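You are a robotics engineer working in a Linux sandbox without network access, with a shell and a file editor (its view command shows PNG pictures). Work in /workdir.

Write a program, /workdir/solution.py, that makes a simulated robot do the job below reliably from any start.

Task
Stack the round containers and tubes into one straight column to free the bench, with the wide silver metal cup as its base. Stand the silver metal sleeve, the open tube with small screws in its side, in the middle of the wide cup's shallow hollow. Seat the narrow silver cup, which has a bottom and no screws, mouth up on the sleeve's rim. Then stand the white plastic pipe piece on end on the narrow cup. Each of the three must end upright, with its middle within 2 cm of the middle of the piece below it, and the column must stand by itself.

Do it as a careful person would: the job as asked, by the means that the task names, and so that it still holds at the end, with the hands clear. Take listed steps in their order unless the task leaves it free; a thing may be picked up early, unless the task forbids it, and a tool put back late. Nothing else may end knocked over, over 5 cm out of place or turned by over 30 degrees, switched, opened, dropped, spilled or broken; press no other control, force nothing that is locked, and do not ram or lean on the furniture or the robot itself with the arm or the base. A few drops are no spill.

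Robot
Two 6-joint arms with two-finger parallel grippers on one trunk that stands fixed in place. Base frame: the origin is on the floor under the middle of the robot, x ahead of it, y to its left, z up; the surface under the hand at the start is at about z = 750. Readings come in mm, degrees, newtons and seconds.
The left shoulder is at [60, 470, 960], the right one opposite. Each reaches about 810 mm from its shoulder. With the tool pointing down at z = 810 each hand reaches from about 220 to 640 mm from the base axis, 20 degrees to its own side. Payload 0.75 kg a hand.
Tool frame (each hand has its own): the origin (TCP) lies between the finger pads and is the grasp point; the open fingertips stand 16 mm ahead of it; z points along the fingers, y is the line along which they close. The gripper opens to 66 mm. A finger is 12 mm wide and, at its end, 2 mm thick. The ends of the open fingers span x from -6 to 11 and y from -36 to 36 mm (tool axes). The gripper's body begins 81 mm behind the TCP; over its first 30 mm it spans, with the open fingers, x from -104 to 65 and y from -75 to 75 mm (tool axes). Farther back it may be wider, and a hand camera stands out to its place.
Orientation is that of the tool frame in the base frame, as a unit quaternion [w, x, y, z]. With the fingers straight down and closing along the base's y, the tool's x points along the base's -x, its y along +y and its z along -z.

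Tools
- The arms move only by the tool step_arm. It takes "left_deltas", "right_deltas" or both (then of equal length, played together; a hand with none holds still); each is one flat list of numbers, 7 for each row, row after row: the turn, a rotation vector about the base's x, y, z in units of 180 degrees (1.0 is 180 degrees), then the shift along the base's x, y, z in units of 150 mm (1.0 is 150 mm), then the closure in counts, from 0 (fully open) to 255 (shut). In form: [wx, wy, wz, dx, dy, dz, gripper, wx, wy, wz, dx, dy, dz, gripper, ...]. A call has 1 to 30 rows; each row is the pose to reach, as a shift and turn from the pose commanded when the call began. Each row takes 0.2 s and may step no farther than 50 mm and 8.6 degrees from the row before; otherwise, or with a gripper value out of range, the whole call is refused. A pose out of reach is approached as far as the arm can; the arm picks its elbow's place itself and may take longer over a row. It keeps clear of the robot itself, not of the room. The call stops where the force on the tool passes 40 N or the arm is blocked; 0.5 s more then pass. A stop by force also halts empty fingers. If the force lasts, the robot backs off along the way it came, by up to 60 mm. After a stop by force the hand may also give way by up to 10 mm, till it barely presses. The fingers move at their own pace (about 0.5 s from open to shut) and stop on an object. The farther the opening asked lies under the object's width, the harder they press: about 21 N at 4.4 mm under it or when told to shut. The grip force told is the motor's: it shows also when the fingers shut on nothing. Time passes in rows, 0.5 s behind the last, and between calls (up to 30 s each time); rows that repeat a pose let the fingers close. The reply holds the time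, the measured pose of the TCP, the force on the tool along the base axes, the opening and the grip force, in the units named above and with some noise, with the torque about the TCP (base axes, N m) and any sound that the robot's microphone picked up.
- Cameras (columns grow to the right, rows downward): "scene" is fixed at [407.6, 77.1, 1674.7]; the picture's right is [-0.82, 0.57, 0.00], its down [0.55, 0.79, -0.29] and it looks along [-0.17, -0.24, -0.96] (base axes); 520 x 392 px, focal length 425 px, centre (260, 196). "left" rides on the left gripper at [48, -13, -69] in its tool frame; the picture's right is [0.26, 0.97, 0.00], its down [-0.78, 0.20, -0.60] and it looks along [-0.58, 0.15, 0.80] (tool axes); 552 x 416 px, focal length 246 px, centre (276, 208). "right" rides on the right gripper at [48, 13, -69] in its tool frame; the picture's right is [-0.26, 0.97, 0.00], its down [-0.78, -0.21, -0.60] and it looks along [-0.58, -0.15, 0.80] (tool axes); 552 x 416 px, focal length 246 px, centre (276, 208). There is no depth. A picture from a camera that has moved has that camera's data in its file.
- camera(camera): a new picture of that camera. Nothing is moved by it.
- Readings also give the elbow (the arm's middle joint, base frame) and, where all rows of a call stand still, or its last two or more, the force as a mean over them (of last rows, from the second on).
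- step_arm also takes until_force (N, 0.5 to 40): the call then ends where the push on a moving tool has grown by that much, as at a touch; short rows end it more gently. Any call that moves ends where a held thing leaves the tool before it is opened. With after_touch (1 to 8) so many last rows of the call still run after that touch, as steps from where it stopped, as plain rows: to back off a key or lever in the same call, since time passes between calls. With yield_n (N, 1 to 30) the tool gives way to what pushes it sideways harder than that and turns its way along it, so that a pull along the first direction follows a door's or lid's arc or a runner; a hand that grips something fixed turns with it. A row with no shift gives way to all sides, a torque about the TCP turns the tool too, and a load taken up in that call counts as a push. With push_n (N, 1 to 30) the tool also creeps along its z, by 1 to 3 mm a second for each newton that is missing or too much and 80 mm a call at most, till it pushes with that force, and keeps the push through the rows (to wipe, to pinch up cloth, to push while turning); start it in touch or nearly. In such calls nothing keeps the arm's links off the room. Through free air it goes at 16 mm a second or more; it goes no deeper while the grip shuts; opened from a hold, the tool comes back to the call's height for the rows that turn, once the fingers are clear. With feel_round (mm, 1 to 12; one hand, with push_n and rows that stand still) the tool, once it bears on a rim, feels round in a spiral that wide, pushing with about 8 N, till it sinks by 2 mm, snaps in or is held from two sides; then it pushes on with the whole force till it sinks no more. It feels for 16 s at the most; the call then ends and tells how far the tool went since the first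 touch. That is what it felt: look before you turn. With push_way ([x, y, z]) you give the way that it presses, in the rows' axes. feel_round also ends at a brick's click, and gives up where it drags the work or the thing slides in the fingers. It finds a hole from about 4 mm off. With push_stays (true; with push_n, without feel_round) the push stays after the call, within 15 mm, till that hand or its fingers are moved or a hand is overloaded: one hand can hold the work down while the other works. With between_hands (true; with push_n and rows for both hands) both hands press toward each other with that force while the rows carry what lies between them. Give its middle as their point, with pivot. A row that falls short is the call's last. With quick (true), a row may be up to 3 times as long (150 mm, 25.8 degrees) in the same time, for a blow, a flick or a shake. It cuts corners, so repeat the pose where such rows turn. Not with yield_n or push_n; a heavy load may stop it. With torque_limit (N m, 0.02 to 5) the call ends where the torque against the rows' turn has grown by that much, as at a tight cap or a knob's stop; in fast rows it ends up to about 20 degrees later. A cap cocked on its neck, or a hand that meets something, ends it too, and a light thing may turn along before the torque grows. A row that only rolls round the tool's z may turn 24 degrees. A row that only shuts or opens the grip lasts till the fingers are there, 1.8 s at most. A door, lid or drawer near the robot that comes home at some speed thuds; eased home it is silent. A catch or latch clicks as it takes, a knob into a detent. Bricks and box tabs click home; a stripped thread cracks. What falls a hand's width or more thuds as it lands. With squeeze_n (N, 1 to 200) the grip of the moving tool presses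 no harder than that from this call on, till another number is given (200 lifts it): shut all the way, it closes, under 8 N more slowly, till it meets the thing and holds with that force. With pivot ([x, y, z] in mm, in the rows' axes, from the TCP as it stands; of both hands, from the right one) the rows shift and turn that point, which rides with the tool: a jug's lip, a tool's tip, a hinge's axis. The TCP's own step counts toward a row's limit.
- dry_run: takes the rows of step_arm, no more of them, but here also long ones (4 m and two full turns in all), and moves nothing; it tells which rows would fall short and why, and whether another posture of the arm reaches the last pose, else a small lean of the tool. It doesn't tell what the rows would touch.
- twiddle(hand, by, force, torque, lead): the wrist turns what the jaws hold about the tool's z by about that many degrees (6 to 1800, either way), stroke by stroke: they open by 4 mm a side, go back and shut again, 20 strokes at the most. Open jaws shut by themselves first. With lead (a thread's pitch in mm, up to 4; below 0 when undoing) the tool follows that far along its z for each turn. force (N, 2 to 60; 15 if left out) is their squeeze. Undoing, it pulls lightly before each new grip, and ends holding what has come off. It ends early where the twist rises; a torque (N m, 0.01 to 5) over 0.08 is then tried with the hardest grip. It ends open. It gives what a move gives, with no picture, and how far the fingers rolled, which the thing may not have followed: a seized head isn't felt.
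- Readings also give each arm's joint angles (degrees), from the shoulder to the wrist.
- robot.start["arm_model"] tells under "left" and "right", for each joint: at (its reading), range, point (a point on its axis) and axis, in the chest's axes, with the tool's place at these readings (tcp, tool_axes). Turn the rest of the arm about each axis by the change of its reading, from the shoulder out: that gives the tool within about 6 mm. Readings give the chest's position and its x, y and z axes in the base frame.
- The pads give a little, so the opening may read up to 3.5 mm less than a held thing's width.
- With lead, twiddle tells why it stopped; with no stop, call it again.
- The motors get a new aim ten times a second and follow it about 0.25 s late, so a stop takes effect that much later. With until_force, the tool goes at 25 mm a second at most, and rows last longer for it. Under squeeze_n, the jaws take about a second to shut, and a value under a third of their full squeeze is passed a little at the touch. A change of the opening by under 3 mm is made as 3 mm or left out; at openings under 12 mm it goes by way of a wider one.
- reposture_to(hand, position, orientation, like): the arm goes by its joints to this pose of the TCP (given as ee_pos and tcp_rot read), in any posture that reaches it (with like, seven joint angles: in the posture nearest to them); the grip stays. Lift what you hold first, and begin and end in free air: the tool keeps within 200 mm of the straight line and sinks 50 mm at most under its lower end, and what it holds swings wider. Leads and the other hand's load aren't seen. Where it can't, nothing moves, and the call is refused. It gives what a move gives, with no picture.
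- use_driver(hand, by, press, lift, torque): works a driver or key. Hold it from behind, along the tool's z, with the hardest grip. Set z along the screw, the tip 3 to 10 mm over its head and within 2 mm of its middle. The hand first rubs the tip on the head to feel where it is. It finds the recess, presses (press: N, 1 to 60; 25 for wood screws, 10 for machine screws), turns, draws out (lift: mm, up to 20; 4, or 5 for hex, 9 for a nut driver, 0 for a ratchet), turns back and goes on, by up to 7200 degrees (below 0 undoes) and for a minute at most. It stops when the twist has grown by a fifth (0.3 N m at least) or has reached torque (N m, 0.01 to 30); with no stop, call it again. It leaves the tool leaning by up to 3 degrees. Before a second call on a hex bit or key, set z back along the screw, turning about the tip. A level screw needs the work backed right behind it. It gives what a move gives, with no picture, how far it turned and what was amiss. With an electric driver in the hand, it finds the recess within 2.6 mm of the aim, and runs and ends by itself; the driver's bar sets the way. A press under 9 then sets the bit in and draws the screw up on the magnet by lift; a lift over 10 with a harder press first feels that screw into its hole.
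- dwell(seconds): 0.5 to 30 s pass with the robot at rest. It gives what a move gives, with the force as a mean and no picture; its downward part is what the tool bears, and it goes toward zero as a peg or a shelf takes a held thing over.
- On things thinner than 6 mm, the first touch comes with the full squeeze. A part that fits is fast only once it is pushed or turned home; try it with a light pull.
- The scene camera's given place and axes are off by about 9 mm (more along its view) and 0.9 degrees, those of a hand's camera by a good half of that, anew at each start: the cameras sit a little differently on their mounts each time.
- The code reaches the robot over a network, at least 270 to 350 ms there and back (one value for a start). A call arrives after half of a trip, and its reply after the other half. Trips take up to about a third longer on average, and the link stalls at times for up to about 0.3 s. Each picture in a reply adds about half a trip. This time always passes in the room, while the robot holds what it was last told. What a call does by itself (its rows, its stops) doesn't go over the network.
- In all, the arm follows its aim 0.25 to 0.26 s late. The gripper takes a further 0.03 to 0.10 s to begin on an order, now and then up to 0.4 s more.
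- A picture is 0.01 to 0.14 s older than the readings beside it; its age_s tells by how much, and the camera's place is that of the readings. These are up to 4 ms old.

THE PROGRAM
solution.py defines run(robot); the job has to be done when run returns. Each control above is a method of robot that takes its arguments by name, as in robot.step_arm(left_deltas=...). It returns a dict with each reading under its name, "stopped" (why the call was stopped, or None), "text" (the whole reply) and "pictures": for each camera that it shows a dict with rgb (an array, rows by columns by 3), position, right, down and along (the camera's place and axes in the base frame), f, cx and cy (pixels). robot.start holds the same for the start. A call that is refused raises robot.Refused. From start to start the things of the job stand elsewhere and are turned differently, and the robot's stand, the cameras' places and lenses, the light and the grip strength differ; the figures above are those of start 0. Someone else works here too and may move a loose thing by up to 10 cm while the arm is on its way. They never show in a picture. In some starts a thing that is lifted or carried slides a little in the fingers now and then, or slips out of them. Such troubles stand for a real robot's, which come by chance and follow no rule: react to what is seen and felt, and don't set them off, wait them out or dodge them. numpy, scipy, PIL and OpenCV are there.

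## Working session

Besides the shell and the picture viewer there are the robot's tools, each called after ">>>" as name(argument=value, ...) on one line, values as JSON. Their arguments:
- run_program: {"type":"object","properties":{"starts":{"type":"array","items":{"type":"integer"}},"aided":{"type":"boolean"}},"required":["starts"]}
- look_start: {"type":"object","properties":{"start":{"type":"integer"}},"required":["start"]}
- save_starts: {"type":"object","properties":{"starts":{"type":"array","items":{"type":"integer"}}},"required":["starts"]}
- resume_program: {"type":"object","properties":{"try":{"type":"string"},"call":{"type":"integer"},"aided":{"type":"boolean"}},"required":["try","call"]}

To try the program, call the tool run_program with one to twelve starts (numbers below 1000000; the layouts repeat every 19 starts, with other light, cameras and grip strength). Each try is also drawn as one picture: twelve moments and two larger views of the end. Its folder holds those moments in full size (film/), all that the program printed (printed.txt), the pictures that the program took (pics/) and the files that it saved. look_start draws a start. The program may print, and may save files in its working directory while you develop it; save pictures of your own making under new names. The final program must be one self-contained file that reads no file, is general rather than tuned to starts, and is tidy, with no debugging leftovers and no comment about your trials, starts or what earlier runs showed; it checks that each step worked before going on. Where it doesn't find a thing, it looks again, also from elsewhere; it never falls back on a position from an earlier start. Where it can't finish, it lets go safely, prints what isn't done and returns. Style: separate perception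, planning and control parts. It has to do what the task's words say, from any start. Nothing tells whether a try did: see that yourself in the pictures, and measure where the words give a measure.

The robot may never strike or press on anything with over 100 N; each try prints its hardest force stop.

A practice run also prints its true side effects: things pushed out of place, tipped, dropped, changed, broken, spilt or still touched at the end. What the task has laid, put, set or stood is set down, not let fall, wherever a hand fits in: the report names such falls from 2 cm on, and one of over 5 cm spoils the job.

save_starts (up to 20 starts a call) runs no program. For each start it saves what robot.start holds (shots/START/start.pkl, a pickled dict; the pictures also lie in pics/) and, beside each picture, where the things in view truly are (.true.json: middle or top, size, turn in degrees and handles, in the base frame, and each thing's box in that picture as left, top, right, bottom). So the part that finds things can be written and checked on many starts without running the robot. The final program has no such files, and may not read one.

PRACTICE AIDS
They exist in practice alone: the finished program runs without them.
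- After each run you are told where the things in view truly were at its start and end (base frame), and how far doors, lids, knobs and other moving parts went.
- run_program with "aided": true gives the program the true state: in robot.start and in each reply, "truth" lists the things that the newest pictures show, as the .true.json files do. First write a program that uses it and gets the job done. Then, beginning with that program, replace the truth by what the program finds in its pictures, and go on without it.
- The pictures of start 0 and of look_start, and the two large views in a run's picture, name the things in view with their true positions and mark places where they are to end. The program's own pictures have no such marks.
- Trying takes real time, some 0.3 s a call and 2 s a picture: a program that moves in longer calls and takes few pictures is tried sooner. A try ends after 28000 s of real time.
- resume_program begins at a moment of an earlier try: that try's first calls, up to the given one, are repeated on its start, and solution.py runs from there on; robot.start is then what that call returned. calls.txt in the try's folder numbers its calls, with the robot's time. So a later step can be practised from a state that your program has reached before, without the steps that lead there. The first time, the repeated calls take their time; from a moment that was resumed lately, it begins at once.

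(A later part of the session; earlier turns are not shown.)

```bash
cd /workdir && cat src/d_plan.py
```

```text
# ======================================================================================
# Planning
# ======================================================================================

GRIP_DEPTH = 21.0   # of the fingertips under a standing piece's top
STAND_OFF = 85.0    # along the fingers, for a close look at a piece
LOOK_OFF = 170.0    # along the fingers, for a first look at it
CARRY_GAP = 18.0    # between a carried piece and another that it passes over
LOW_GAP = 28.0      # between a carried piece and the bench, or another that it passes by
ENTRY_LEAN = 15 * DEG         # of a piece that is led into a close hollow
INNER_BENCH = (300.0, 440.0)  # the range of x in which a piece is best put down
RIGHTING_TILTS = np.array([-30, 45, -37, 53]) * DEG  # of fingers that can stand a lying piece up by a quarter turn
SHIFTING_TILTS = np.array([15, 30, -15]) * DEG       # of fingers that can only lay it elsewhere


def hand_pose(point, heading, tilt):
    """The pose with the fingertips at `point`, the fingers leaning by `tilt` to point toward `heading`."""
    rotation = turn(heading * UP) @ turn([0, -tilt, 0]) @ np.diag([-1.0, 1.0, -1.0])
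    return Pose(rotation, point - rotation @ TIP)


def place_pose(held, foot, heading, lean=0.0):
    """The pose that puts the foot of `held`, given in tool axes, at `foot`; its top leans back toward the arm."""
    ahead = unit(np.cross([0.0, 1.0, 0.0], held.axis))
    rotation = turn(heading * UP) @ turn([0, -lean, 0]) @ np.array([ahead, np.cross(held.axis, ahead), held.axis])
    return Pose(rotation, foot - rotation @ held.foot)


def backed_off(pose, distance):
    return pose.shifted(-distance * pose.R[:, 2])


def raised_to(pose, level, point=TIP):
    """The pose, raised as far as needed to bring `point`, given in tool axes, up to `level`."""
    return pose.shifted(max(level - pose.apply(point)[2], 0) * UP)


def coming_and_going(pose):
    """The poses that a hand passes through when it takes or leaves a piece at `pose`."""
    return [pose, backed_off(pose, STAND_OFF / 2), backed_off(pose, STAND_OFF), pose.shifted(2 * LOW_GAP * UP)]


def shortfall(wanted, value, scale):
    """The cost of `value` being under `wanted`, or over it where `scale` is negative."""
    return max((wanted - value) / scale, 0) ** 2


def cheaper(*options):
    return min(options, key=lambda option: option[0])


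def fits_closely(shape):
    return 0 < BELOW[shape].bore - shape.radius < 3


def hand_outline(camera):
    """Points on the open hand, in tool axes."""
    fingers = [(x + lean * back, side * (y + flare * back), TIP_Z - back)
               for back in range(0, 81, 16) for x, lean in ((-6, -0.2), (11, 0.2)) for side in (-1, 1)
               for y, flare in ((33, 0.1), (36, 0.42))]
    body = [(x, y, z) for x in np.linspace(-104, 65, 8) for y in np.linspace(-75, 75, 7) for z in (-81, -111)]
    wrist = [(x, y, z) for x in (-50, 0, 50) for y in (-50, 0, 50) for z in (-150, -200, -240)]
    lens = camera + [(x, y, z) for x in (-18, 18) for y in (-22, 0, 22) for z in (-20, 5)]
    return np.vstack([fingers, body, wrist, lens])


@dataclass(frozen=True)
class Grip:
    """How a hand takes a piece: across its axis, near its top or, with `by_foot`, near its foot."""
    hand: str
    tilt: float
    heading: float = 0.0  # of no account on a lying piece, where the fingers point toward the other end
    by_foot: bool = False

    def pose(self, piece):
        piece = piece.flipped if self.by_foot else piece
        if piece.lies:
            return backed_off(hand_pose(piece.top - 9.5 * piece.axis, heading_of(-self.tilt * piece.axis), self.tilt), -7)
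        pose = hand_pose(piece.top - 0.6 * GRIP_DEPTH * UP, self.heading, self.tilt)
        return backed_off(pose, -0.4 * GRIP_DEPTH / np.cos(self.tilt))

    def held(self, piece, pose=None):
        """The piece in tool axes, centred between the fingers.  Either end of the pipe will do for its top."""
        held = piece.moved((pose or self.pose(piece)).inverse())
        held = held.flipped if self.by_foot and piece.shape is PIPE else held
        return Piece(held.shape, held.top * [1, 0, 1], unit(held.axis * [1, 0, 1]))

    def resembles(self, other):
        return other is not None and replace(other, heading=self.heading) == self and abs(other.heading - self.heading) < 6 * DEG


@dataclass(frozen=True)
class Seat:
    """Where and how a held piece is set down; it lies on its side where `lean` is a quarter turn."""
    foot: np.ndarray
    heading: float
    lean: float = 0.0

    def pose(self, held, height=0.0):
        return place_pose(held, self.foot + height * UP, self.heading, self.lean)


class Planner:
    def __init__(self, estimate):
        self.estimate = estimate

    # ---- what an arm can do ----

    def joints_for(self, hand, pose, near=None):
        """The joint readings at which the tool truly is at `pose`, or None."""
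        chain, errors = self.estimate.chains[hand], self.estimate.joint_errors(hand)
        if self.stretch(hand, pose) > 0.998:
            return None
        joints = chain.solve(pose, chain.home if near is None else near + errors)
        return None if joints is None else joints - errors

    def posture(self, hand, pose, near=None):
        """Like `joints_for`, but with the wrist always bent the same way."""
        joints = self.joints_for(hand, pose, near)
        if joints is None:
            return None
        if np.sin(joints[4]) < 0:
            joints = joints * [1, 1, 1, 1, -1, 1] + np.array([0, 0, 0, np.pi, 0, np.pi])
        return (joints + np.pi) % (2 * np.pi) - np.pi

    def stretch(self, hand, pose):
        chain = self.estimate.chains[hand]
        return np.linalg.norm(pose.apply(chain.wrist) - chain.shoulder) / chain.span

    def bearing(self, hand, point):
        return heading_of(point - self.estimate.chains[hand].shoulder)

    def within_reach(self, hand, pose, stretch=0.975):
        """The pose, drawn in toward the shoulder as far as needed."""
        chain = self.estimate.chains[hand]
        wrist = pose.apply(chain.wrist) - chain.shoulder
        excess = np.linalg.norm(wrist[:2]) - np.sqrt(max((stretch * chain.span) ** 2 - wrist[2] ** 2, 0))
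        return pose.shifted(-max(excess, 0) * forward(heading_of(wrist)))

    def strain(self, hand, poses, obstacles):
        """How awkward these poses are: near the arm's limits or near other things; infinite if one is impossible."""
        limits, bench = self.estimate.chains[hand].limits, self.estimate.bench
        stretch = max(self.stretch(hand, pose) for pose in poses)
        if stretch > 0.985:
            return np.inf
        outline = hand_outline(self.estimate.mount(hand).p)
        points = np.vstack([pose.apply(outline) for pose in poses])
        room = min([piece.distance(points).min() for piece in obstacles] + [2 * (points[:, 2].min() - bench - 4)])
        if room < 3:
            return np.inf
        joints, bend = None, np.inf
        for pose in poses:
            joints = self.posture(hand, pose, joints)
            if joints is None or abs(joints[3]) > 110 * DEG or joints[4] < 12 * DEG \
                    or min((joints - limits[:, 0]).min(), (limits[:, 1] - joints).min()) < 6 * DEG:
                return np.inf
            bend = min(bend, joints[4])
        return (shortfall(0.89, stretch, -0.025) + shortfall(30, room, 10) + shortfall(30 * DEG, bend, 10 * DEG)
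                + shortfall(0.5, -poses[0].R[2, 2], 0.12) + 4 * np.log1p(shortfall(20, self.estimate.clutter.distance(points, bench), 20)))

    def best_heading(self, hand, point, poses, obstacles, dislike=lambda heading: 0.0):
        """The cost and the best heading of a hand at `point` that has to take the `poses(heading)`."""
        best = (np.inf, None)
        for swing in sorted(np.arange(-100, 101, 10) * DEG, key=abs):
            heading = self.bearing(hand, point) + swing
            cost = (swing / (50 * DEG)) ** 2 + 0.5 * (heading / (90 * DEG)) ** 2
            if cost < best[0]:
                cost += self.strain(hand, poses(heading), obstacles)
            if cost < best[0]:
                best = cheaper(best, (cost + dislike(heading), heading))
        return best

    # ---- ways ----

    def carry_level(self, shape):
        """The height at which the foot of this piece passes over all the others."""
        return max([other.top[2] for other in self.estimate.pieces(but=shape)] + [self.estimate.bench + PIPE.height]) + CARRY_GAP

    def travel_level(self):
        """The height at which the fingertips pass over everything on the bench."""
        return self.estimate.bench + column_level(COLUMN[-1]) + 35

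    def way(self, hand, start, goal):
        """Poses on the straight line to the goal; in a wide turn the hand turns as its joints would."""
        shares = np.linspace(0, 1, 41)
        poses = [start.toward(goal, share) for share in shares]
        first, last = self.posture(hand, start), self.posture(hand, goal)
        if first is None or last is None or np.abs(last - first).max() < 40 * DEG:
            return poses
        return [Pose(self.estimate.tool(hand, first + share * (last - first)).R, pose.p) for share, pose in zip(shares, poses)]

    def clearing(self, hand, held, pose):
        """How far the pose has to be raised for the hand and `held`, given in tool axes, to pass over what is near."""
        bench, lifts = self.estimate.bench, []
        for points, gap, margin in ((held.outline, LOW_GAP, LOW_GAP), (hand_outline(self.estimate.mount(hand).p), 15, 5)):
            points = pose.apply(points)
            floor = np.full(len(points), bench + gap)
            for other in self.estimate.pieces(but=held.shape):
                near = np.linalg.norm((points - other.middle)[:, :2], axis=1) < other.spread + margin
                floor[near] = np.maximum(floor[near], other.outline[:, 2].max() + min(gap, CARRY_GAP))
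            lifts.append((floor - points[:, 2]).max())
        return max(lifts)

    def carrying(self, hand, held, start, goal):
        """Poses that take `held` to the goal: low over the bench, and higher only where something is in the way."""
        way = self.way(hand, start, goal)
        heights = np.array([pose.p[2] + self.clearing(hand, held, pose) for pose in way])
        heights[[0, -1]] = start.p[2], goal.p[2]
        run = np.linspace(0, start.distance(goal), len(way))
        heights = (heights - 2.5 * np.abs(run - run[:, None])).max(axis=1)
        heights = np.minimum(np.maximum.accumulate(heights), np.maximum.accumulate(heights[::-1])[::-1])
        return [start, *(Pose(pose.R, np.r_[pose.p[:2], height]) for pose, height in zip(way, heights)), goal]

    # ---- standing pieces ----

    def picking(self, hand, piece, tilt, screws, former):
        """The cost and the best heading for taking the piece at this tilt, with the fingers clear of its screws."""
        def dislike(heading):
            change = 0.0 if former is None or Grip(hand, tilt, heading).resembles(former) else 0.6
            off_screws = np.pi / 2 if screws is None else np.arcsin(abs(np.cos(heading - screws)))
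            return np.inf if off_screws < 33 * DEG else change + shortfall(55 * DEG, off_screws, 20 * DEG)

        return self.best_heading(hand, piece.top, lambda heading: coming_and_going(Grip(hand, tilt, heading).pose(piece)),
                                 self.estimate.pieces(but=piece.shape), dislike)

    def placing(self, hand, held, foot):
        """The cost and the best heading for standing `held`, given in tool axes, on the column at `foot`."""
        def poses(heading):
            pose = place_pose(held, foot, heading)
            over = raised_to(pose, self.carry_level(held.shape), held.foot)
            leaning = [place_pose(held, foot + sinks(held.shape) * UP, heading, ENTRY_LEAN)] * fits_closely(held.shape)
            return [pose, backed_off(pose, STAND_OFF), over] + leaning

        beside = [other for other in self.estimate.pieces(but=held.shape) if apart(other.top, foot) > 25]
        return self.best_heading(hand, foot, poses, beside)

    def grip(self, piece, foot, screws=None, former=None):
        """The best way to take `piece` so that it can be stood at `foot`, or None; a `former` choice is favoured."""
        best = (np.inf, None)
        for tilt, hand in product(sorted(np.arange(5, 51, 5) * DEG, key=lambda tilt: abs(tilt - 16 * DEG)), HANDS):
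            cost = ((tilt - 16 * DEG) / (14 * DEG)) ** 2 + (former is not None and former.hand != hand)
            if cost < best[0]:
                more, heading = self.picking(hand, piece, tilt, screws, former)
                cost, grip = cost + more, Grip(hand, tilt, heading)
            if cost < best[0]:
                best = cheaper(best, (cost + self.placing(hand, grip.held(piece), foot)[0], grip))
        self.cost = best[0]  # DEV
        return best[1]

    # ---- pieces that have fallen over, and pieces that have to go back on the bench ----

    def lying_grips(self, piece, tilts, ends=(False, True)):
        """The costs and the grips that can take a lying piece, the best first."""
        others = self.estimate.pieces(but=piece.shape)
        grips = [Grip(hand, tilt, by_foot=by_foot) for tilt, hand, by_foot in product(tilts, HANDS, ends)]
        options = [(self.strain(grip.hand, coming_and_going(grip.pose(piece)), others), grip) for grip in grips]
        return sorted((option for option in options if option[0] < np.inf), key=lambda option: option[0])

    def righting(self, piece, former=None):
        """The best way to take a lying piece so that it can be stood up, or else be laid where it can; or None."""
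        best = (np.inf, None)
        for cost, grip in self.lying_grips(piece, [*RIGHTING_TILTS, *SHIFTING_TILTS]):
            cost += 3 * (former is not None and not grip.resembles(former))
            if cost < best[0]:
                more, _ = self.resting(grip.hand, grip.held(piece), piece.middle, best[0] - cost)
                best = cheaper(best, (cost + more, grip))
        self.cost = best[0]  # DEV
        return best[1]

    def resting(self, hand, held, near, limit=np.inf):
        """The cost and the best seat on the bench for `held`: upright, or else lying where it is easy to stand up."""
        best, others, bench = (np.inf, None), self.estimate.pieces(but=held.shape), self.estimate.bench
        spots = [(0, 0), *product((50, 100, 160), np.arange(0, 360, 45) * DEG)]
        for lean, (distance, angle) in product((0.0, np.pi / 2, -np.pi / 2), spots):
            spot = np.r_[near[:2], bench] + distance * forward(angle)
            room = min([apart(spot, other.middle) - other.spread for other in others]
                       + [self.estimate.clutter.distance(spot[None], bench)]) - held.shape.radius
            cost = distance / 60 + shortfall(50, room, 20) + shortfall(INNER_BENCH[1], spot[0], -40) + 8 * bool(lean)
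            if cost > min(best[0], limit) or (distance and (room < 30 or spot[0] < min(near[0], INNER_BENCH[0]))):
                continue

            def seat(heading):
                lying = held.shape.radius * UP + np.sign(lean) * held.shape.height / 2 * forward(heading)
                return Seat(spot + bool(lean) * lying, heading, lean)

            def still_to_do(heading):
                options = self.lying_grips(held.moved(seat(heading).pose(held)), RIGHTING_TILTS, [False]) if lean else [(0,)]
                return 2 * options[0][0] if options else np.inf

            more, heading = self.best_heading(hand, spot, lambda heading: coming_and_going(seat(heading).pose(held)),
                                              others, still_to_do)
            if cost + more < best[0]:
                best = (cost + more, seat(heading))
        return best

    # ---- places to look from ----

    def lookout(self, hand, point, distance):
        """A pose from which the hand's camera has a clear view of `point`, or None."""
        for tilt in np.array([10, 20, 0, 30, 40]) * DEG:
            pose = raised_to(backed_off(hand_pose(point, 0.6 * self.bearing(hand, point), tilt), distance), self.travel_level())
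            if self.strain(hand, [pose], ()) < 1.5:
                return pose
        return None

    def end_view(self, hand, piece):
        """A pose from which the hand's camera sees one end of a lying piece, or None."""
        poses = [backed_off(Grip(hand, tilt * DEG, by_foot=by_foot).pose(piece), 150)
                 for tilt, by_foot in product((35, 25, -42), (False, True))]
        return cheaper((np.inf, None), *((self.strain(hand, [pose], self.estimate.pieces()), pose) for pose in poses))[1]

    def sweep(self, hands, around):
        """Hands and poses that look over the whole bench, beginning near the point `around`."""
        (near, far), (right, left) = BENCH_AREA
        points = [np.array([x, y, self.estimate.bench + 60]) for x in np.linspace(near + 60, far - 110, 4)
                  for y in np.linspace(right + 150, left - 150, 4)]
        for point in [np.r_[around[:2], self.estimate.bench + 60]] + sorted(points, key=lambda p: apart(p, around)):
            hand = min(hands, key=lambda hand: apart(point, self.estimate.chains[hand].shoulder))
            pose = self.lookout(hand, point, 210.0)
            if pose:
                yield hand, pose

    def side_views(self, view, held, base, over):
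        """Poses near `over` from which the held piece hides little of `base`, the best first."""
        taken_from, options = view.picture.pose @ self.estimate.mount(view.hand).inverse(), []
        for ahead, aside, up in product((-40, -20, 0, 20), (-80, -60, -40, 40, 60, 80), (0, 25)):
            pose = over.shifted(ahead * np.cross(over.R[:, 1], UP) + aside * over.R[:, 1] + up * UP)
            places = visible_edges(view.picture, base.moved(taken_from @ pose.inverse()), [held.moved(taken_from)])[2]
            detour = 0.25 * np.linalg.norm(pose.p - over.p) + 0.1 * apart(pose.p, taken_from.p)
            options.append(((places == "mouth").sum() + 0.2 * len(places) - detour, pose))
        for _, pose in sorted(options, key=lambda option: -option[0]):
            if self.strain(view.hand, [pose], self.estimate.pieces()) < np.inf:
                yield pose
```

```bash
cd /workdir && cat src/e_arm.py
```

```text
# ======================================================================================
# Control
# ======================================================================================

ROW_TIME = 0.2


def read_tool(reply, hand):
    w, x, y, z = reply[f"{hand}_tcp_rot"]
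    return Pose(Rotation.from_quat([x, y, z, w]).as_matrix(), np.array(reply[f"{hand}_ee_pos"]))


def read_camera(shot):
    return Pose(orthonormal([shot["right"], shot["down"], shot["along"]]), np.array(shot["position"], float))


def paced(way, speed):
    """One pose for each row of a move along `way` that starts and ends gently."""
    marks = np.cumsum([0] + [pose.distance(after) + 1e-6 for pose, after in zip(way, way[1:])])
    shares = np.linspace(0, 1, int(np.ceil(1.4 * marks[-1] / (ROW_TIME * speed))) + 1)[1:]
    places = np.interp(shares ** 2 * (3 - 2 * shares) * marks[-1], marks, np.arange(len(way)))
    return [way[index].toward(way[index + 1], place - index)
            for place, index in zip(places, np.minimum(places.astype(int), len(way) - 2))]


class Arm:
    """Moves one hand to true poses.  A joint only starts once its aim leads it by its friction band, so the
    lead of each joint is tracked and is swung over wherever that joint has to turn back."""

    BAND = np.array([0.14, 0.3, 0.42, 0.16, 0.24, 0.21]) * DEG
    SHOULDER_BAND, SHOULDER_SAG = 0.0019 * DEG, 0.0035 * DEG  # for each mm that the wrist reaches out
    STILL = np.array([0.02, 0.025, 0.025, 0.06, 0.06, 0.15]) * DEG

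    def __init__(self, robot, hand, planner):
        self.robot, self.hand, self.planner, self.estimate = robot, hand, planner, planner.estimate
        self.chain = self.estimate.chains[hand]
        self.lead = np.zeros(6)
        self.closure = 0
        self.note(robot.start)
        shot = robot.start["pictures"][hand]
        self.read_mount = read_tool(robot.start, hand).inverse() @ read_camera(shot)

    @property
    def pose(self):
        return self.estimate.tool(self.hand, self.joints)

    def note(self, reply):
        angles = np.radians(reply[f"{self.hand}_joint angles"])[self.chain.moving]
        self.joints = self.refined(read_tool(reply, self.hand), angles)
        self.width = reply[f"{self.hand}_grip_width"]

    def refined(self, tool, angles):
        joints = self.chain.solve(tool, angles)
        return angles if joints is None or np.abs(joints - angles).max() > 3 * DEG else joints

    def view(self):
        shot = self.robot.camera(camera=self.hand)["pictures"][self.hand]
        read = self.chain.tool(self.joints)
        self.joints = self.refined(read.shifted(shot["position"] - read.apply(self.read_mount.p)), self.joints)
        self.estimate.note_move(self.hand, self.joints)
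        picture = Picture(shot, self.estimate.camera(self.hand, self.joints))
        picture.block_fingers(self.pose, self.width)
        return View(self.hand, self.joints, picture)

    def band_and_sag(self, joints):
        reach = np.linalg.norm((self.chain.tool(joints).apply(self.chain.wrist) - self.chain.shoulder)[:2])
        shoulder = np.eye(6)[1] * reach
        return self.BAND + self.SHOULDER_BAND * shoulder, self.SHOULDER_SAG * shoulder

    def aim(self, joints, lead):
        band, sag = self.band_and_sag(joints)
        return self.chain.tool(joints - sag + lead * band)

    def send(self, start, aims):
        """Run the aims as rows, each given from `start`; tells why the robot stopped, if it did."""
        rows, previous = [], start
        for aim in aims:
            count = int(max(np.linalg.norm(aim.p - previous.p) / 45,
                            np.linalg.norm(turn_between(previous.R, aim.R)) / (8 * DEG))) + 1
            rows += [previous.toward(aim, (index + 1) / count) for index in range(count)]
            previous = aim
        for first in range(0, len(rows), 30):
            deltas = [[*turn_between(start.R, row.R) / np.pi, *(row.p - start.p) / 150] for row in rows[first:first + 30]]
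            flat = [value for delta in deltas for value in (*map(float, delta), self.closure)]
            try:
                reply = self.robot.step_arm(**{f"{self.hand}_deltas": flat})
            except self.robot.Refused as refusal:
                return str(refusal)
            self.note(reply)
            if reply["stopped"]:
                return reply["stopped"]
            start = rows[first:first + 30][-1]
        return None

    def go(self, *goals, speed=150.0, swing=1.0):
        """Move along straight lines through the goals."""
        ways = [self.planner.way(self.hand, start, goal) for start, goal in zip((self.pose, *goals), goals)]
        self.follow([pose for way in ways for pose in paced(way, speed)], swing)

    def follow(self, path, swing=1.0):
        """Pass through these poses, one in each row.  `swing` is the share of a lead's swing that is made."""
        first = driven = joints = self.joints
        lead, start, aims, turned = self.lead, self.aim(joints, self.lead), [], np.zeros(6)
        for pose in path:
            joints = self.planner.joints_for(self.hand, self.planner.within_reach(self.hand, pose, 0.994), joints)
            if joints is None:
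                raise Trouble(f"the {self.hand} hand cannot reach that far")
            moves = np.abs(joints - driven) > self.STILL
            turned = np.where(moves, np.sign(joints - driven), turned)
            lead = np.where(moves, lead + swing * (turned - lead), lead)
            driven = np.where(moves, joints, driven)
            aims.append(self.aim(joints, lead))
        stopped = self.send(start, aims + aims[-1:])
        if stopped:
            self.lead = np.zeros(6)
            raise Trouble(f"the {self.hand} arm was stopped: {stopped}")
        self.lead = np.clip(lead + (joints - self.joints) / self.band_and_sag(joints)[0], -1, 1)
        followed = (turned != 0) & (np.abs(self.joints - first) > 3 * self.STILL)
        self.lead[followed] = turned[followed]

    def settle(self, goal, sideways=0.6, vertical=1.5, tries=5):
        """Correct the pose until it is within these distances of the goal."""
        for _ in range(tries):
            error = self.pose.apply(TIP) - goal.apply(TIP)
            self.trace(goal)  # DEV
            if np.linalg.norm(error[:2]) < sideways and abs(error[2]) < vertical:
                return True
            self.go(goal, speed=40.0, swing=0.85)
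        self.trace(goal)  # DEV
        return False

    def set_fingers(self, closure):
        self.closure = closure
        here = self.pose
        self.send(here, [here] * 3)

    def grips(self, shape):
        """Whether the fingers are shut on something as wide as this piece."""
        return self.closure > 0 and -4.0 < self.width - 2 * shape.radius < 1.5
```

```bash
cd /workdir && cat src/f_job.py
```

```text
@dataclass
class Load:
    """A piece in a hand."""
    arm: Arm
    in_camera: Piece
    origin: np.ndarray
    fit_to_stack: bool  # held upright and deep enough in the fingers

    @property
    def shape(self):
        return self.in_camera.shape

    @property
    def in_tool(self):
        return self.in_camera.moved(self.arm.estimate.mount(self.arm.hand))

    @property
    def piece(self):
        return self.in_tool.moved(self.arm.pose)


class Job:
    """Builds the column piece by piece.  After any trouble it looks at how things stand and goes on from there."""

    PATIENCE = 30     # troubles before giving up
    OFF_CENTRE = 9.0  # a piece that ends farther off the one below it is set again

    def __init__(self, robot):
        self.robot = robot
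        start = robot.start
        chest = Pose(orthonormal(start["chest axes"]), np.array(start["chest position"]))
        self.estimate = Estimate({hand: Chain(start["arm_model"][hand], chest) for hand in HANDS})
        self.tracker = Tracker(self.estimate)
        self.planner = Planner(self.estimate)
        self.arms = {hand: Arm(robot, hand, self.planner) for hand in HANDS}
        for hand, arm in self.arms.items():
            self.estimate.mounts[hand] = fit_mount(start["pictures"][hand], arm.read_mount, arm.width)[0]
        self.load = None

    # ---- the order of the work ----

    def work(self):
        troubles = 0
        while self.next_shape() and troubles < self.PATIENCE:
            try:
                self.recover()
                self.search()
                if self.next_shape():
                    self.load = self.load or self.fetch(self.next_shape())
                    self.deliver()
            except Trouble as trouble:
                print(f"Looking again: {trouble}.")
                troubles += trouble.weight
            else:
                troubles += 0.5

    def next_shape(self):
        if self.load:
            return self.load.shape
        for shape, above in zip(COLUMN[1:], COLUMN[2:] + (None,)):
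            covered = above is not None and self.tracker.offset(above) < np.inf
            if self.tracker.offset(shape) > self.OFF_CENTRE and not covered:
                return shape
        return None

    def recover(self):
        """Open and withdraw a hand that has lost its piece or never got hold of it."""
        if self.load and not self.load.arm.grips(self.load.shape):
            self.tracker.lose(self.load.shape, self.load.piece.top)
            self.load = None
        for arm in self.arms.values():
            if arm.closure and not self.load:
                if arm.width > 2:
                    arm.set_fingers(0)
                self.withdraw(arm)
                arm.set_fingers(0)

    def finish(self):
        """Leave the hands empty and clear, and tell how the job stands."""
        for step in (self.recover, self.put_back, self.abandon, *(partial(self.park, arm) for arm in self.arms.values())):
            try:
                step()
            except Trouble as trouble:
                print(f"While clearing the hands: {trouble}.")
        for shape in COLUMN[1:]:
            offset = self.tracker.offset(shape)
            if offset <= 20:
                print(f"The {shape.name} stands {offset:.0f} mm from the middle of the {BELOW[shape].name}.")
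            else:
                print(f"Not done: the {shape.name} does not stand in the middle of the {BELOW[shape].name}.")

    # ---- getting about ----

    def travel(self, arm, goal):
        """Take an empty hand to the goal over everything, and a loaded one low over the bench."""
        if self.load:
            self.lift()
            arm.follow(paced(self.planner.carrying(arm.hand, self.load.in_tool, arm.pose, goal), 110.0))
        else:
            level = self.planner.travel_level()
            over = [self.planner.within_reach(arm.hand, raised_to(pose, level)) for pose in (arm.pose, goal)]
            arm.go(*over, *([goal] if goal.apply(TIP)[2] < level else []), speed=200.0)

    def lift(self):
        arm = self.load.arm
        height = self.planner.clearing(arm.hand, self.load.in_tool, arm.pose)
        if height > 5:
            arm.go(arm.pose.shifted(height * UP), speed=45.0)

    def withdraw(self, arm):
        for distance, speed in ((35, 35.0), (STAND_OFF - 35, 90.0)):
            arm.go(self.planner.within_reach(arm.hand, backed_off(arm.pose, distance), 0.99), speed=speed)

    def park(self, arm):
        shoulder = arm.chain.shoulder
        goal = hand_pose(np.array([shoulder[0] + 190, 0.85 * shoulder[1], self.estimate.bench + 300]), 0, 0)
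        if np.linalg.norm(arm.pose.p - goal.p) > 60:
            self.travel(arm, goal)

    def make_way_for(self, hand):
        for other in HANDS:
            if other != hand:
                self.park(self.arms[other])
        return self.arms[hand]

    # ---- looking ----

    def missing(self, shapes=COLUMN):
        shapes = [BELOW[self.load.shape]] if self.load else shapes
        return [shape for shape in shapes if self.estimate.piece(shape) is None]

    def overview(self):
        if self.missing():
            shot = self.robot.camera(camera="scene")["pictures"]["scene"]
            self.tracker.overview(Picture(shot, read_camera(shot)), self.missing())

    def search(self):
        """Look from one place after another until it is known where the pieces are."""
        self.overview()
        if not self.missing():
            return
        around = self.tracker.last_places.get(self.missing()[0], np.r_[np.mean(BENCH_AREA, axis=1), 0])
        for hand, pose in self.planner.sweep([self.load.arm.hand] if self.load else HANDS, around):
            arm = self.make_way_for(hand)
            self.travel(arm, pose)
            view = arm.view()
            self.tracker.scan(view, self.load and self.load.piece)
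            self.overview()
            for shape in self.missing():
                if shape in BELOW and shape in self.tracker.last_places:
                    self.tracker.scan_fallen(view, shape)
            if not self.missing():
                return
        self.tracker.mirages.clear()
        shape = self.next_shape()
        if shape and (needed := self.missing([BELOW[shape], shape])):
            raise Setback(f"the {needed[0].name} is nowhere to be seen")

    def look_at(self, arm, shape, around=False):
        """Check that the piece is where it should be; with `around`, also what kind it is and what else is in view."""
        view, expected = arm.view(), self.estimate.piece(shape)
        seen = around and shape in self.tracker.scan(view)
        if not seen and self.estimate.piece(shape) and not self.tracker.follow(view, shape):
            self.tracker.lose(shape)
        piece = self.estimate.piece(shape)
        if piece is None or (not around and np.linalg.norm(piece.top - expected.top) > 12):
            self.withdraw(arm)
            self.tracker.scan(arm.view())
            raise Trouble(f"the {shape.name} is not where it was")
        return piece

    def look_at_load(self):
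        """See how the held piece lies in the hand."""
        load, view = self.load, self.load.arm.view()
        in_camera = self.tracker.in_hand(view, load.in_camera)
        if in_camera is None:
            load.fit_to_stack = False
            raise Trouble(f"the {load.shape.name} is not to be seen in the hand")
        load.in_camera = in_camera
        return view

    # ---- taking a piece ----

    def choose_grip(self, shape, former=None):
        piece = self.estimate.piece(shape)
        if piece is None or self.estimate.piece(BELOW[shape]) is None:
            raise Trouble("a piece is not where it was")
        if piece.lies:
            grip = self.planner.righting(piece, former)
        else:
            grip = self.planner.grip(piece, self.tracker.seat(shape), self.tracker.screws(shape), former)
        if grip is None:
            self.tracker.lose(shape)
            raise Setback(f"no hand can take the {shape.name} where it is")
        return grip

    def survey(self, arm, shape):
        """Look at the column before a piece is fetched for it, and at an end of a piece that is to be stood up."""
        piece = self.estimate.piece(shape)
        if piece.lies:
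            pose = self.planner.end_view(arm.hand, piece)
        else:
            shape = BELOW[shape]
            pose = self.planner.lookout(arm.hand, self.estimate.piece(shape).top, 130.0)
        if pose:
            self.travel(arm, pose)
            self.look_at(arm, shape, around=True)

    def approach(self, shape):
        """Look and plan by turns, until a hand stands over the piece with a grip that suits what it has seen."""
        grip, surveyed, gap = self.choose_grip(shape), set(), LOOK_OFF
        for _ in range(10):
            arm, before = self.make_way_for(grip.hand), self.estimate.piece(shape)
            if grip.hand not in surveyed:
                surveyed.add(grip.hand)
                self.survey(arm, shape)
                grip, gap = self.choose_grip(shape, grip), LOOK_OFF
                continue
            self.travel(arm, self.planner.within_reach(arm.hand, backed_off(grip.pose(before), gap), 0.985))
            piece = self.look_at(arm, shape, around=True)
            former, grip = grip, self.choose_grip(shape, grip)
            print(grip.hand, grip.tilt / DEG, grip.heading / DEG, grip.by_foot, self.planner.cost, self.tracker.screws(shape), self.tracker.screw_votes.max())  # DEV
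            if gap == STAND_OFF and grip.resembles(former) and apart(piece.top, before.top) < 15:
                return arm, grip
            gap = STAND_OFF if grip.hand == former.hand else LOOK_OFF
        raise Trouble(f"no steady way to take the {shape.name} was found")

    def fetch(self, shape):
        arm, grip = self.approach(shape)
        piece = self.estimate.piece(shape)
        for gap in (60, 42) if piece.lies else (55, 32):
            arm.go(backed_off(grip.pose(piece), gap), speed=60.0)
            arm.settle(backed_off(grip.pose(piece), gap), 1.5, 3.0)
            piece = self.look_at(arm, shape)
        arm.settle(backed_off(grip.pose(piece), 30), 0.8, 2.0)
        for gap in (13, 0):
            goal = backed_off(grip.pose(piece), gap)
            arm.go(goal, speed=25.0)
            if (goal.p - arm.pose.p) @ goal.R[:, 2] > 5:
                self.withdraw(arm)
                raise Trouble(f"a finger came down on the {shape.name}")
        arm.settle(goal, 1.5, 2.5, tries=2)
        held = grip.held(self.look_at(arm, shape), arm.pose)
        arm.set_fingers(255)
        print("width", arm.width, "held", held.top, held.axis)  # DEV
        self.tracker.lose(shape)
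        if not arm.grips(shape):
            raise Trouble(f"the fingers did not shut on the {shape.name}")
        self.tracker.handled.add(shape)
        return Load(arm, held.moved(self.estimate.mount(arm.hand).inverse()), piece.middle, not piece.lies)

    # ---- setting it down ----

    def deliver(self):
        """Stand the held piece on the column; one that is not held well for that goes back on the bench."""
        load, shape, heading = self.load, self.load.shape, None
        if load.fit_to_stack:
            self.lift()
            view = self.look_at_load()
            if (load.in_tool.top - TIP) @ load.in_tool.axis > GRIP_DEPTH / 2:
                heading = self.planner.placing(load.arm.hand, load.in_tool, self.tracker.seat(shape))[1]
        if heading is None:
            self.put_back()
            return
        self.bring_over(view, heading)
        if fits_closely(shape):
            self.lead_in(heading)
        else:
            self.hover(heading, sinks(shape) + 9)
        self.lower(Seat(self.tracker.seat(shape), heading))
        self.let_go(column_level(shape))
        self.look_at(load.arm, shape)

    def bring_over(self, view, heading):
        """Carry the piece to over the column, by way of a place from which the column's top can be checked."""
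        load, base = self.load, BELOW[self.load.shape]

        def over():
            pose = place_pose(load.in_tool, self.tracker.seat(load.shape), heading)
            return raised_to(pose, self.planner.carry_level(load.shape), load.in_tool.foot)

        for pose in islice(self.planner.side_views(view, load.in_tool, self.estimate.piece(base), over()), 2):
            self.travel(load.arm, pose)
            if self.tracker.follow(self.look_at_load(), base, load.piece):
                load.arm.go(over(), speed=60.0)
                return
        self.tracker.lose(base)
        raise Trouble(f"the {base.name} is not where it was")

    def hover(self, heading, height, ahead=0.0, lean=0.0):
        """Hold the piece at this height over its seat, and correct that by what the camera shows."""
        load = self.load

        def goal():
            return Seat(self.tracker.seat(load.shape) + ahead * forward(heading), heading, lean).pose(load.in_tool, height)

        load.arm.go(goal(), speed=35.0)
        for _ in range(3):
            before = goal()
            load.arm.settle(before, 1.0, 2.0, tries=3)
            view = self.look_at_load()
            shown = [part for part in COLUMN[:COLUMN.index(load.shape)] if self.tracker.in_view(view, part, load.piece)]
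            if shown and not self.tracker.follow(view, shown[-1], load.piece):
                raise Trouble(f"the {shown[-1].name} is not to be seen under the {load.shape.name}")
            if np.linalg.norm(goal().p - before.p) < 2.0:
                break
        load.arm.settle(goal(), 0.7, 1.5, tries=4)
        if apart(load.piece.foot, goal().apply(load.in_tool.foot)) > 3:
            raise Trouble(f"the {load.shape.name} could not be centred over the column")

    def lead_in(self, heading):
        """A close fit goes in leaning, low edge first; that edge centres the cup, and the piece is righted in it."""
        load, depth = self.load, sinks(self.load.shape)
        dip = load.shape.radius * np.sin(ENTRY_LEAN)
        self.hover(heading, depth + dip + 5, 4.0, ENTRY_LEAN)
        mouth = self.tracker.seat(load.shape) + depth * UP
        self.estimate.loosen(BELOW[load.shape], 3.0)
        for height, ahead, share in ((0.6 * dip, 3.0, 1.0), (-0.2 * dip, -1.0, 1.0), (-dip, -1.5, 0.9), (-dip - 8, -1.0, 0.0)):
            load.arm.go(Seat(mouth + ahead * forward(heading), heading, share * ENTRY_LEAN).pose(load.in_tool, height), speed=15.0)
            print("   entry", height, load.piece.foot - mouth)  # DEV
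            if load.piece.foot[2] - mouth[2] > height + 4:
                raise Trouble(f"the {load.shape.name} caught on the rim")

    def lower(self, seat):
        """Lower the piece until it rests on the seat."""
        load = self.load
        if load.piece.foot[2] - seat.foot[2] > 12:
            load.arm.go(seat.pose(load.in_tool, 7.0), speed=25.0)
            load.arm.settle(seat.pose(load.in_tool, 6.0), 1.0, 2.0, tries=2)
        for _ in range(3):
            load.arm.go(seat.pose(load.in_tool, -1.5), speed=15.0)
            load.in_camera = self.tracker.in_hand(load.arm.view(), load.in_camera) or load.in_camera
            gap, lean = load.piece.foot[2] - seat.foot[2], angle_between(load.piece.axis, UP) - abs(seat.lean)
            print("   lower", load.piece.foot - seat.foot, load.piece.axis[:2] / DEG, load.arm.force)  # DEV
            if gap < 1.5 and abs(lean) < 5 * DEG:
                return
        if gap > 5 and load.fit_to_stack:
            raise Trouble(f"the {load.shape.name} does not come down on its seat")

    def let_go(self, level):
        load, self.load = self.load, None
        if load.piece.lies:
            self.estimate.lay(load.piece, 5.0)
        else:
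            self.estimate.put(load.shape, load.piece.foot, level, 3.0)
        load.arm.set_fingers(0)
        self.withdraw(load.arm)

    def put_back(self):
        """Set the held piece, if there is one, on the bench: upright if the hand can do that."""
        load = self.load
        if load:
            load.fit_to_stack = False
            seat = self.planner.resting(load.arm.hand, load.in_tool, load.origin)[1]
            if seat is None:
                raise Setback(f"there is no room to put the {load.shape.name} down")
            print("   seat", seat.foot, seat.heading / DEG, seat.lean / DEG)  # DEV
            self.travel(load.arm, seat.pose(load.in_tool, LOW_GAP))
            load.in_camera = self.tracker.in_hand(load.arm.view(), load.in_camera) or load.in_camera
            self.lower(seat)
            self.let_go(load.shape.height)
            self.look_at(load.arm, load.shape)

    def abandon(self):
        """Lower a piece that is still held straight down as far as it goes, and let go of it."""
        if self.load:
            arm, drop = self.load.arm, self.load.piece.outline[:, 2].min() - self.estimate.bench
            with suppress(Trouble):
                arm.go(arm.pose.shifted(-drop * UP), speed=20.0)
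            self.let_go(self.load.shape.height)


def run(robot):
    job = Job(robot)
    job.work()
    job.finish()
```

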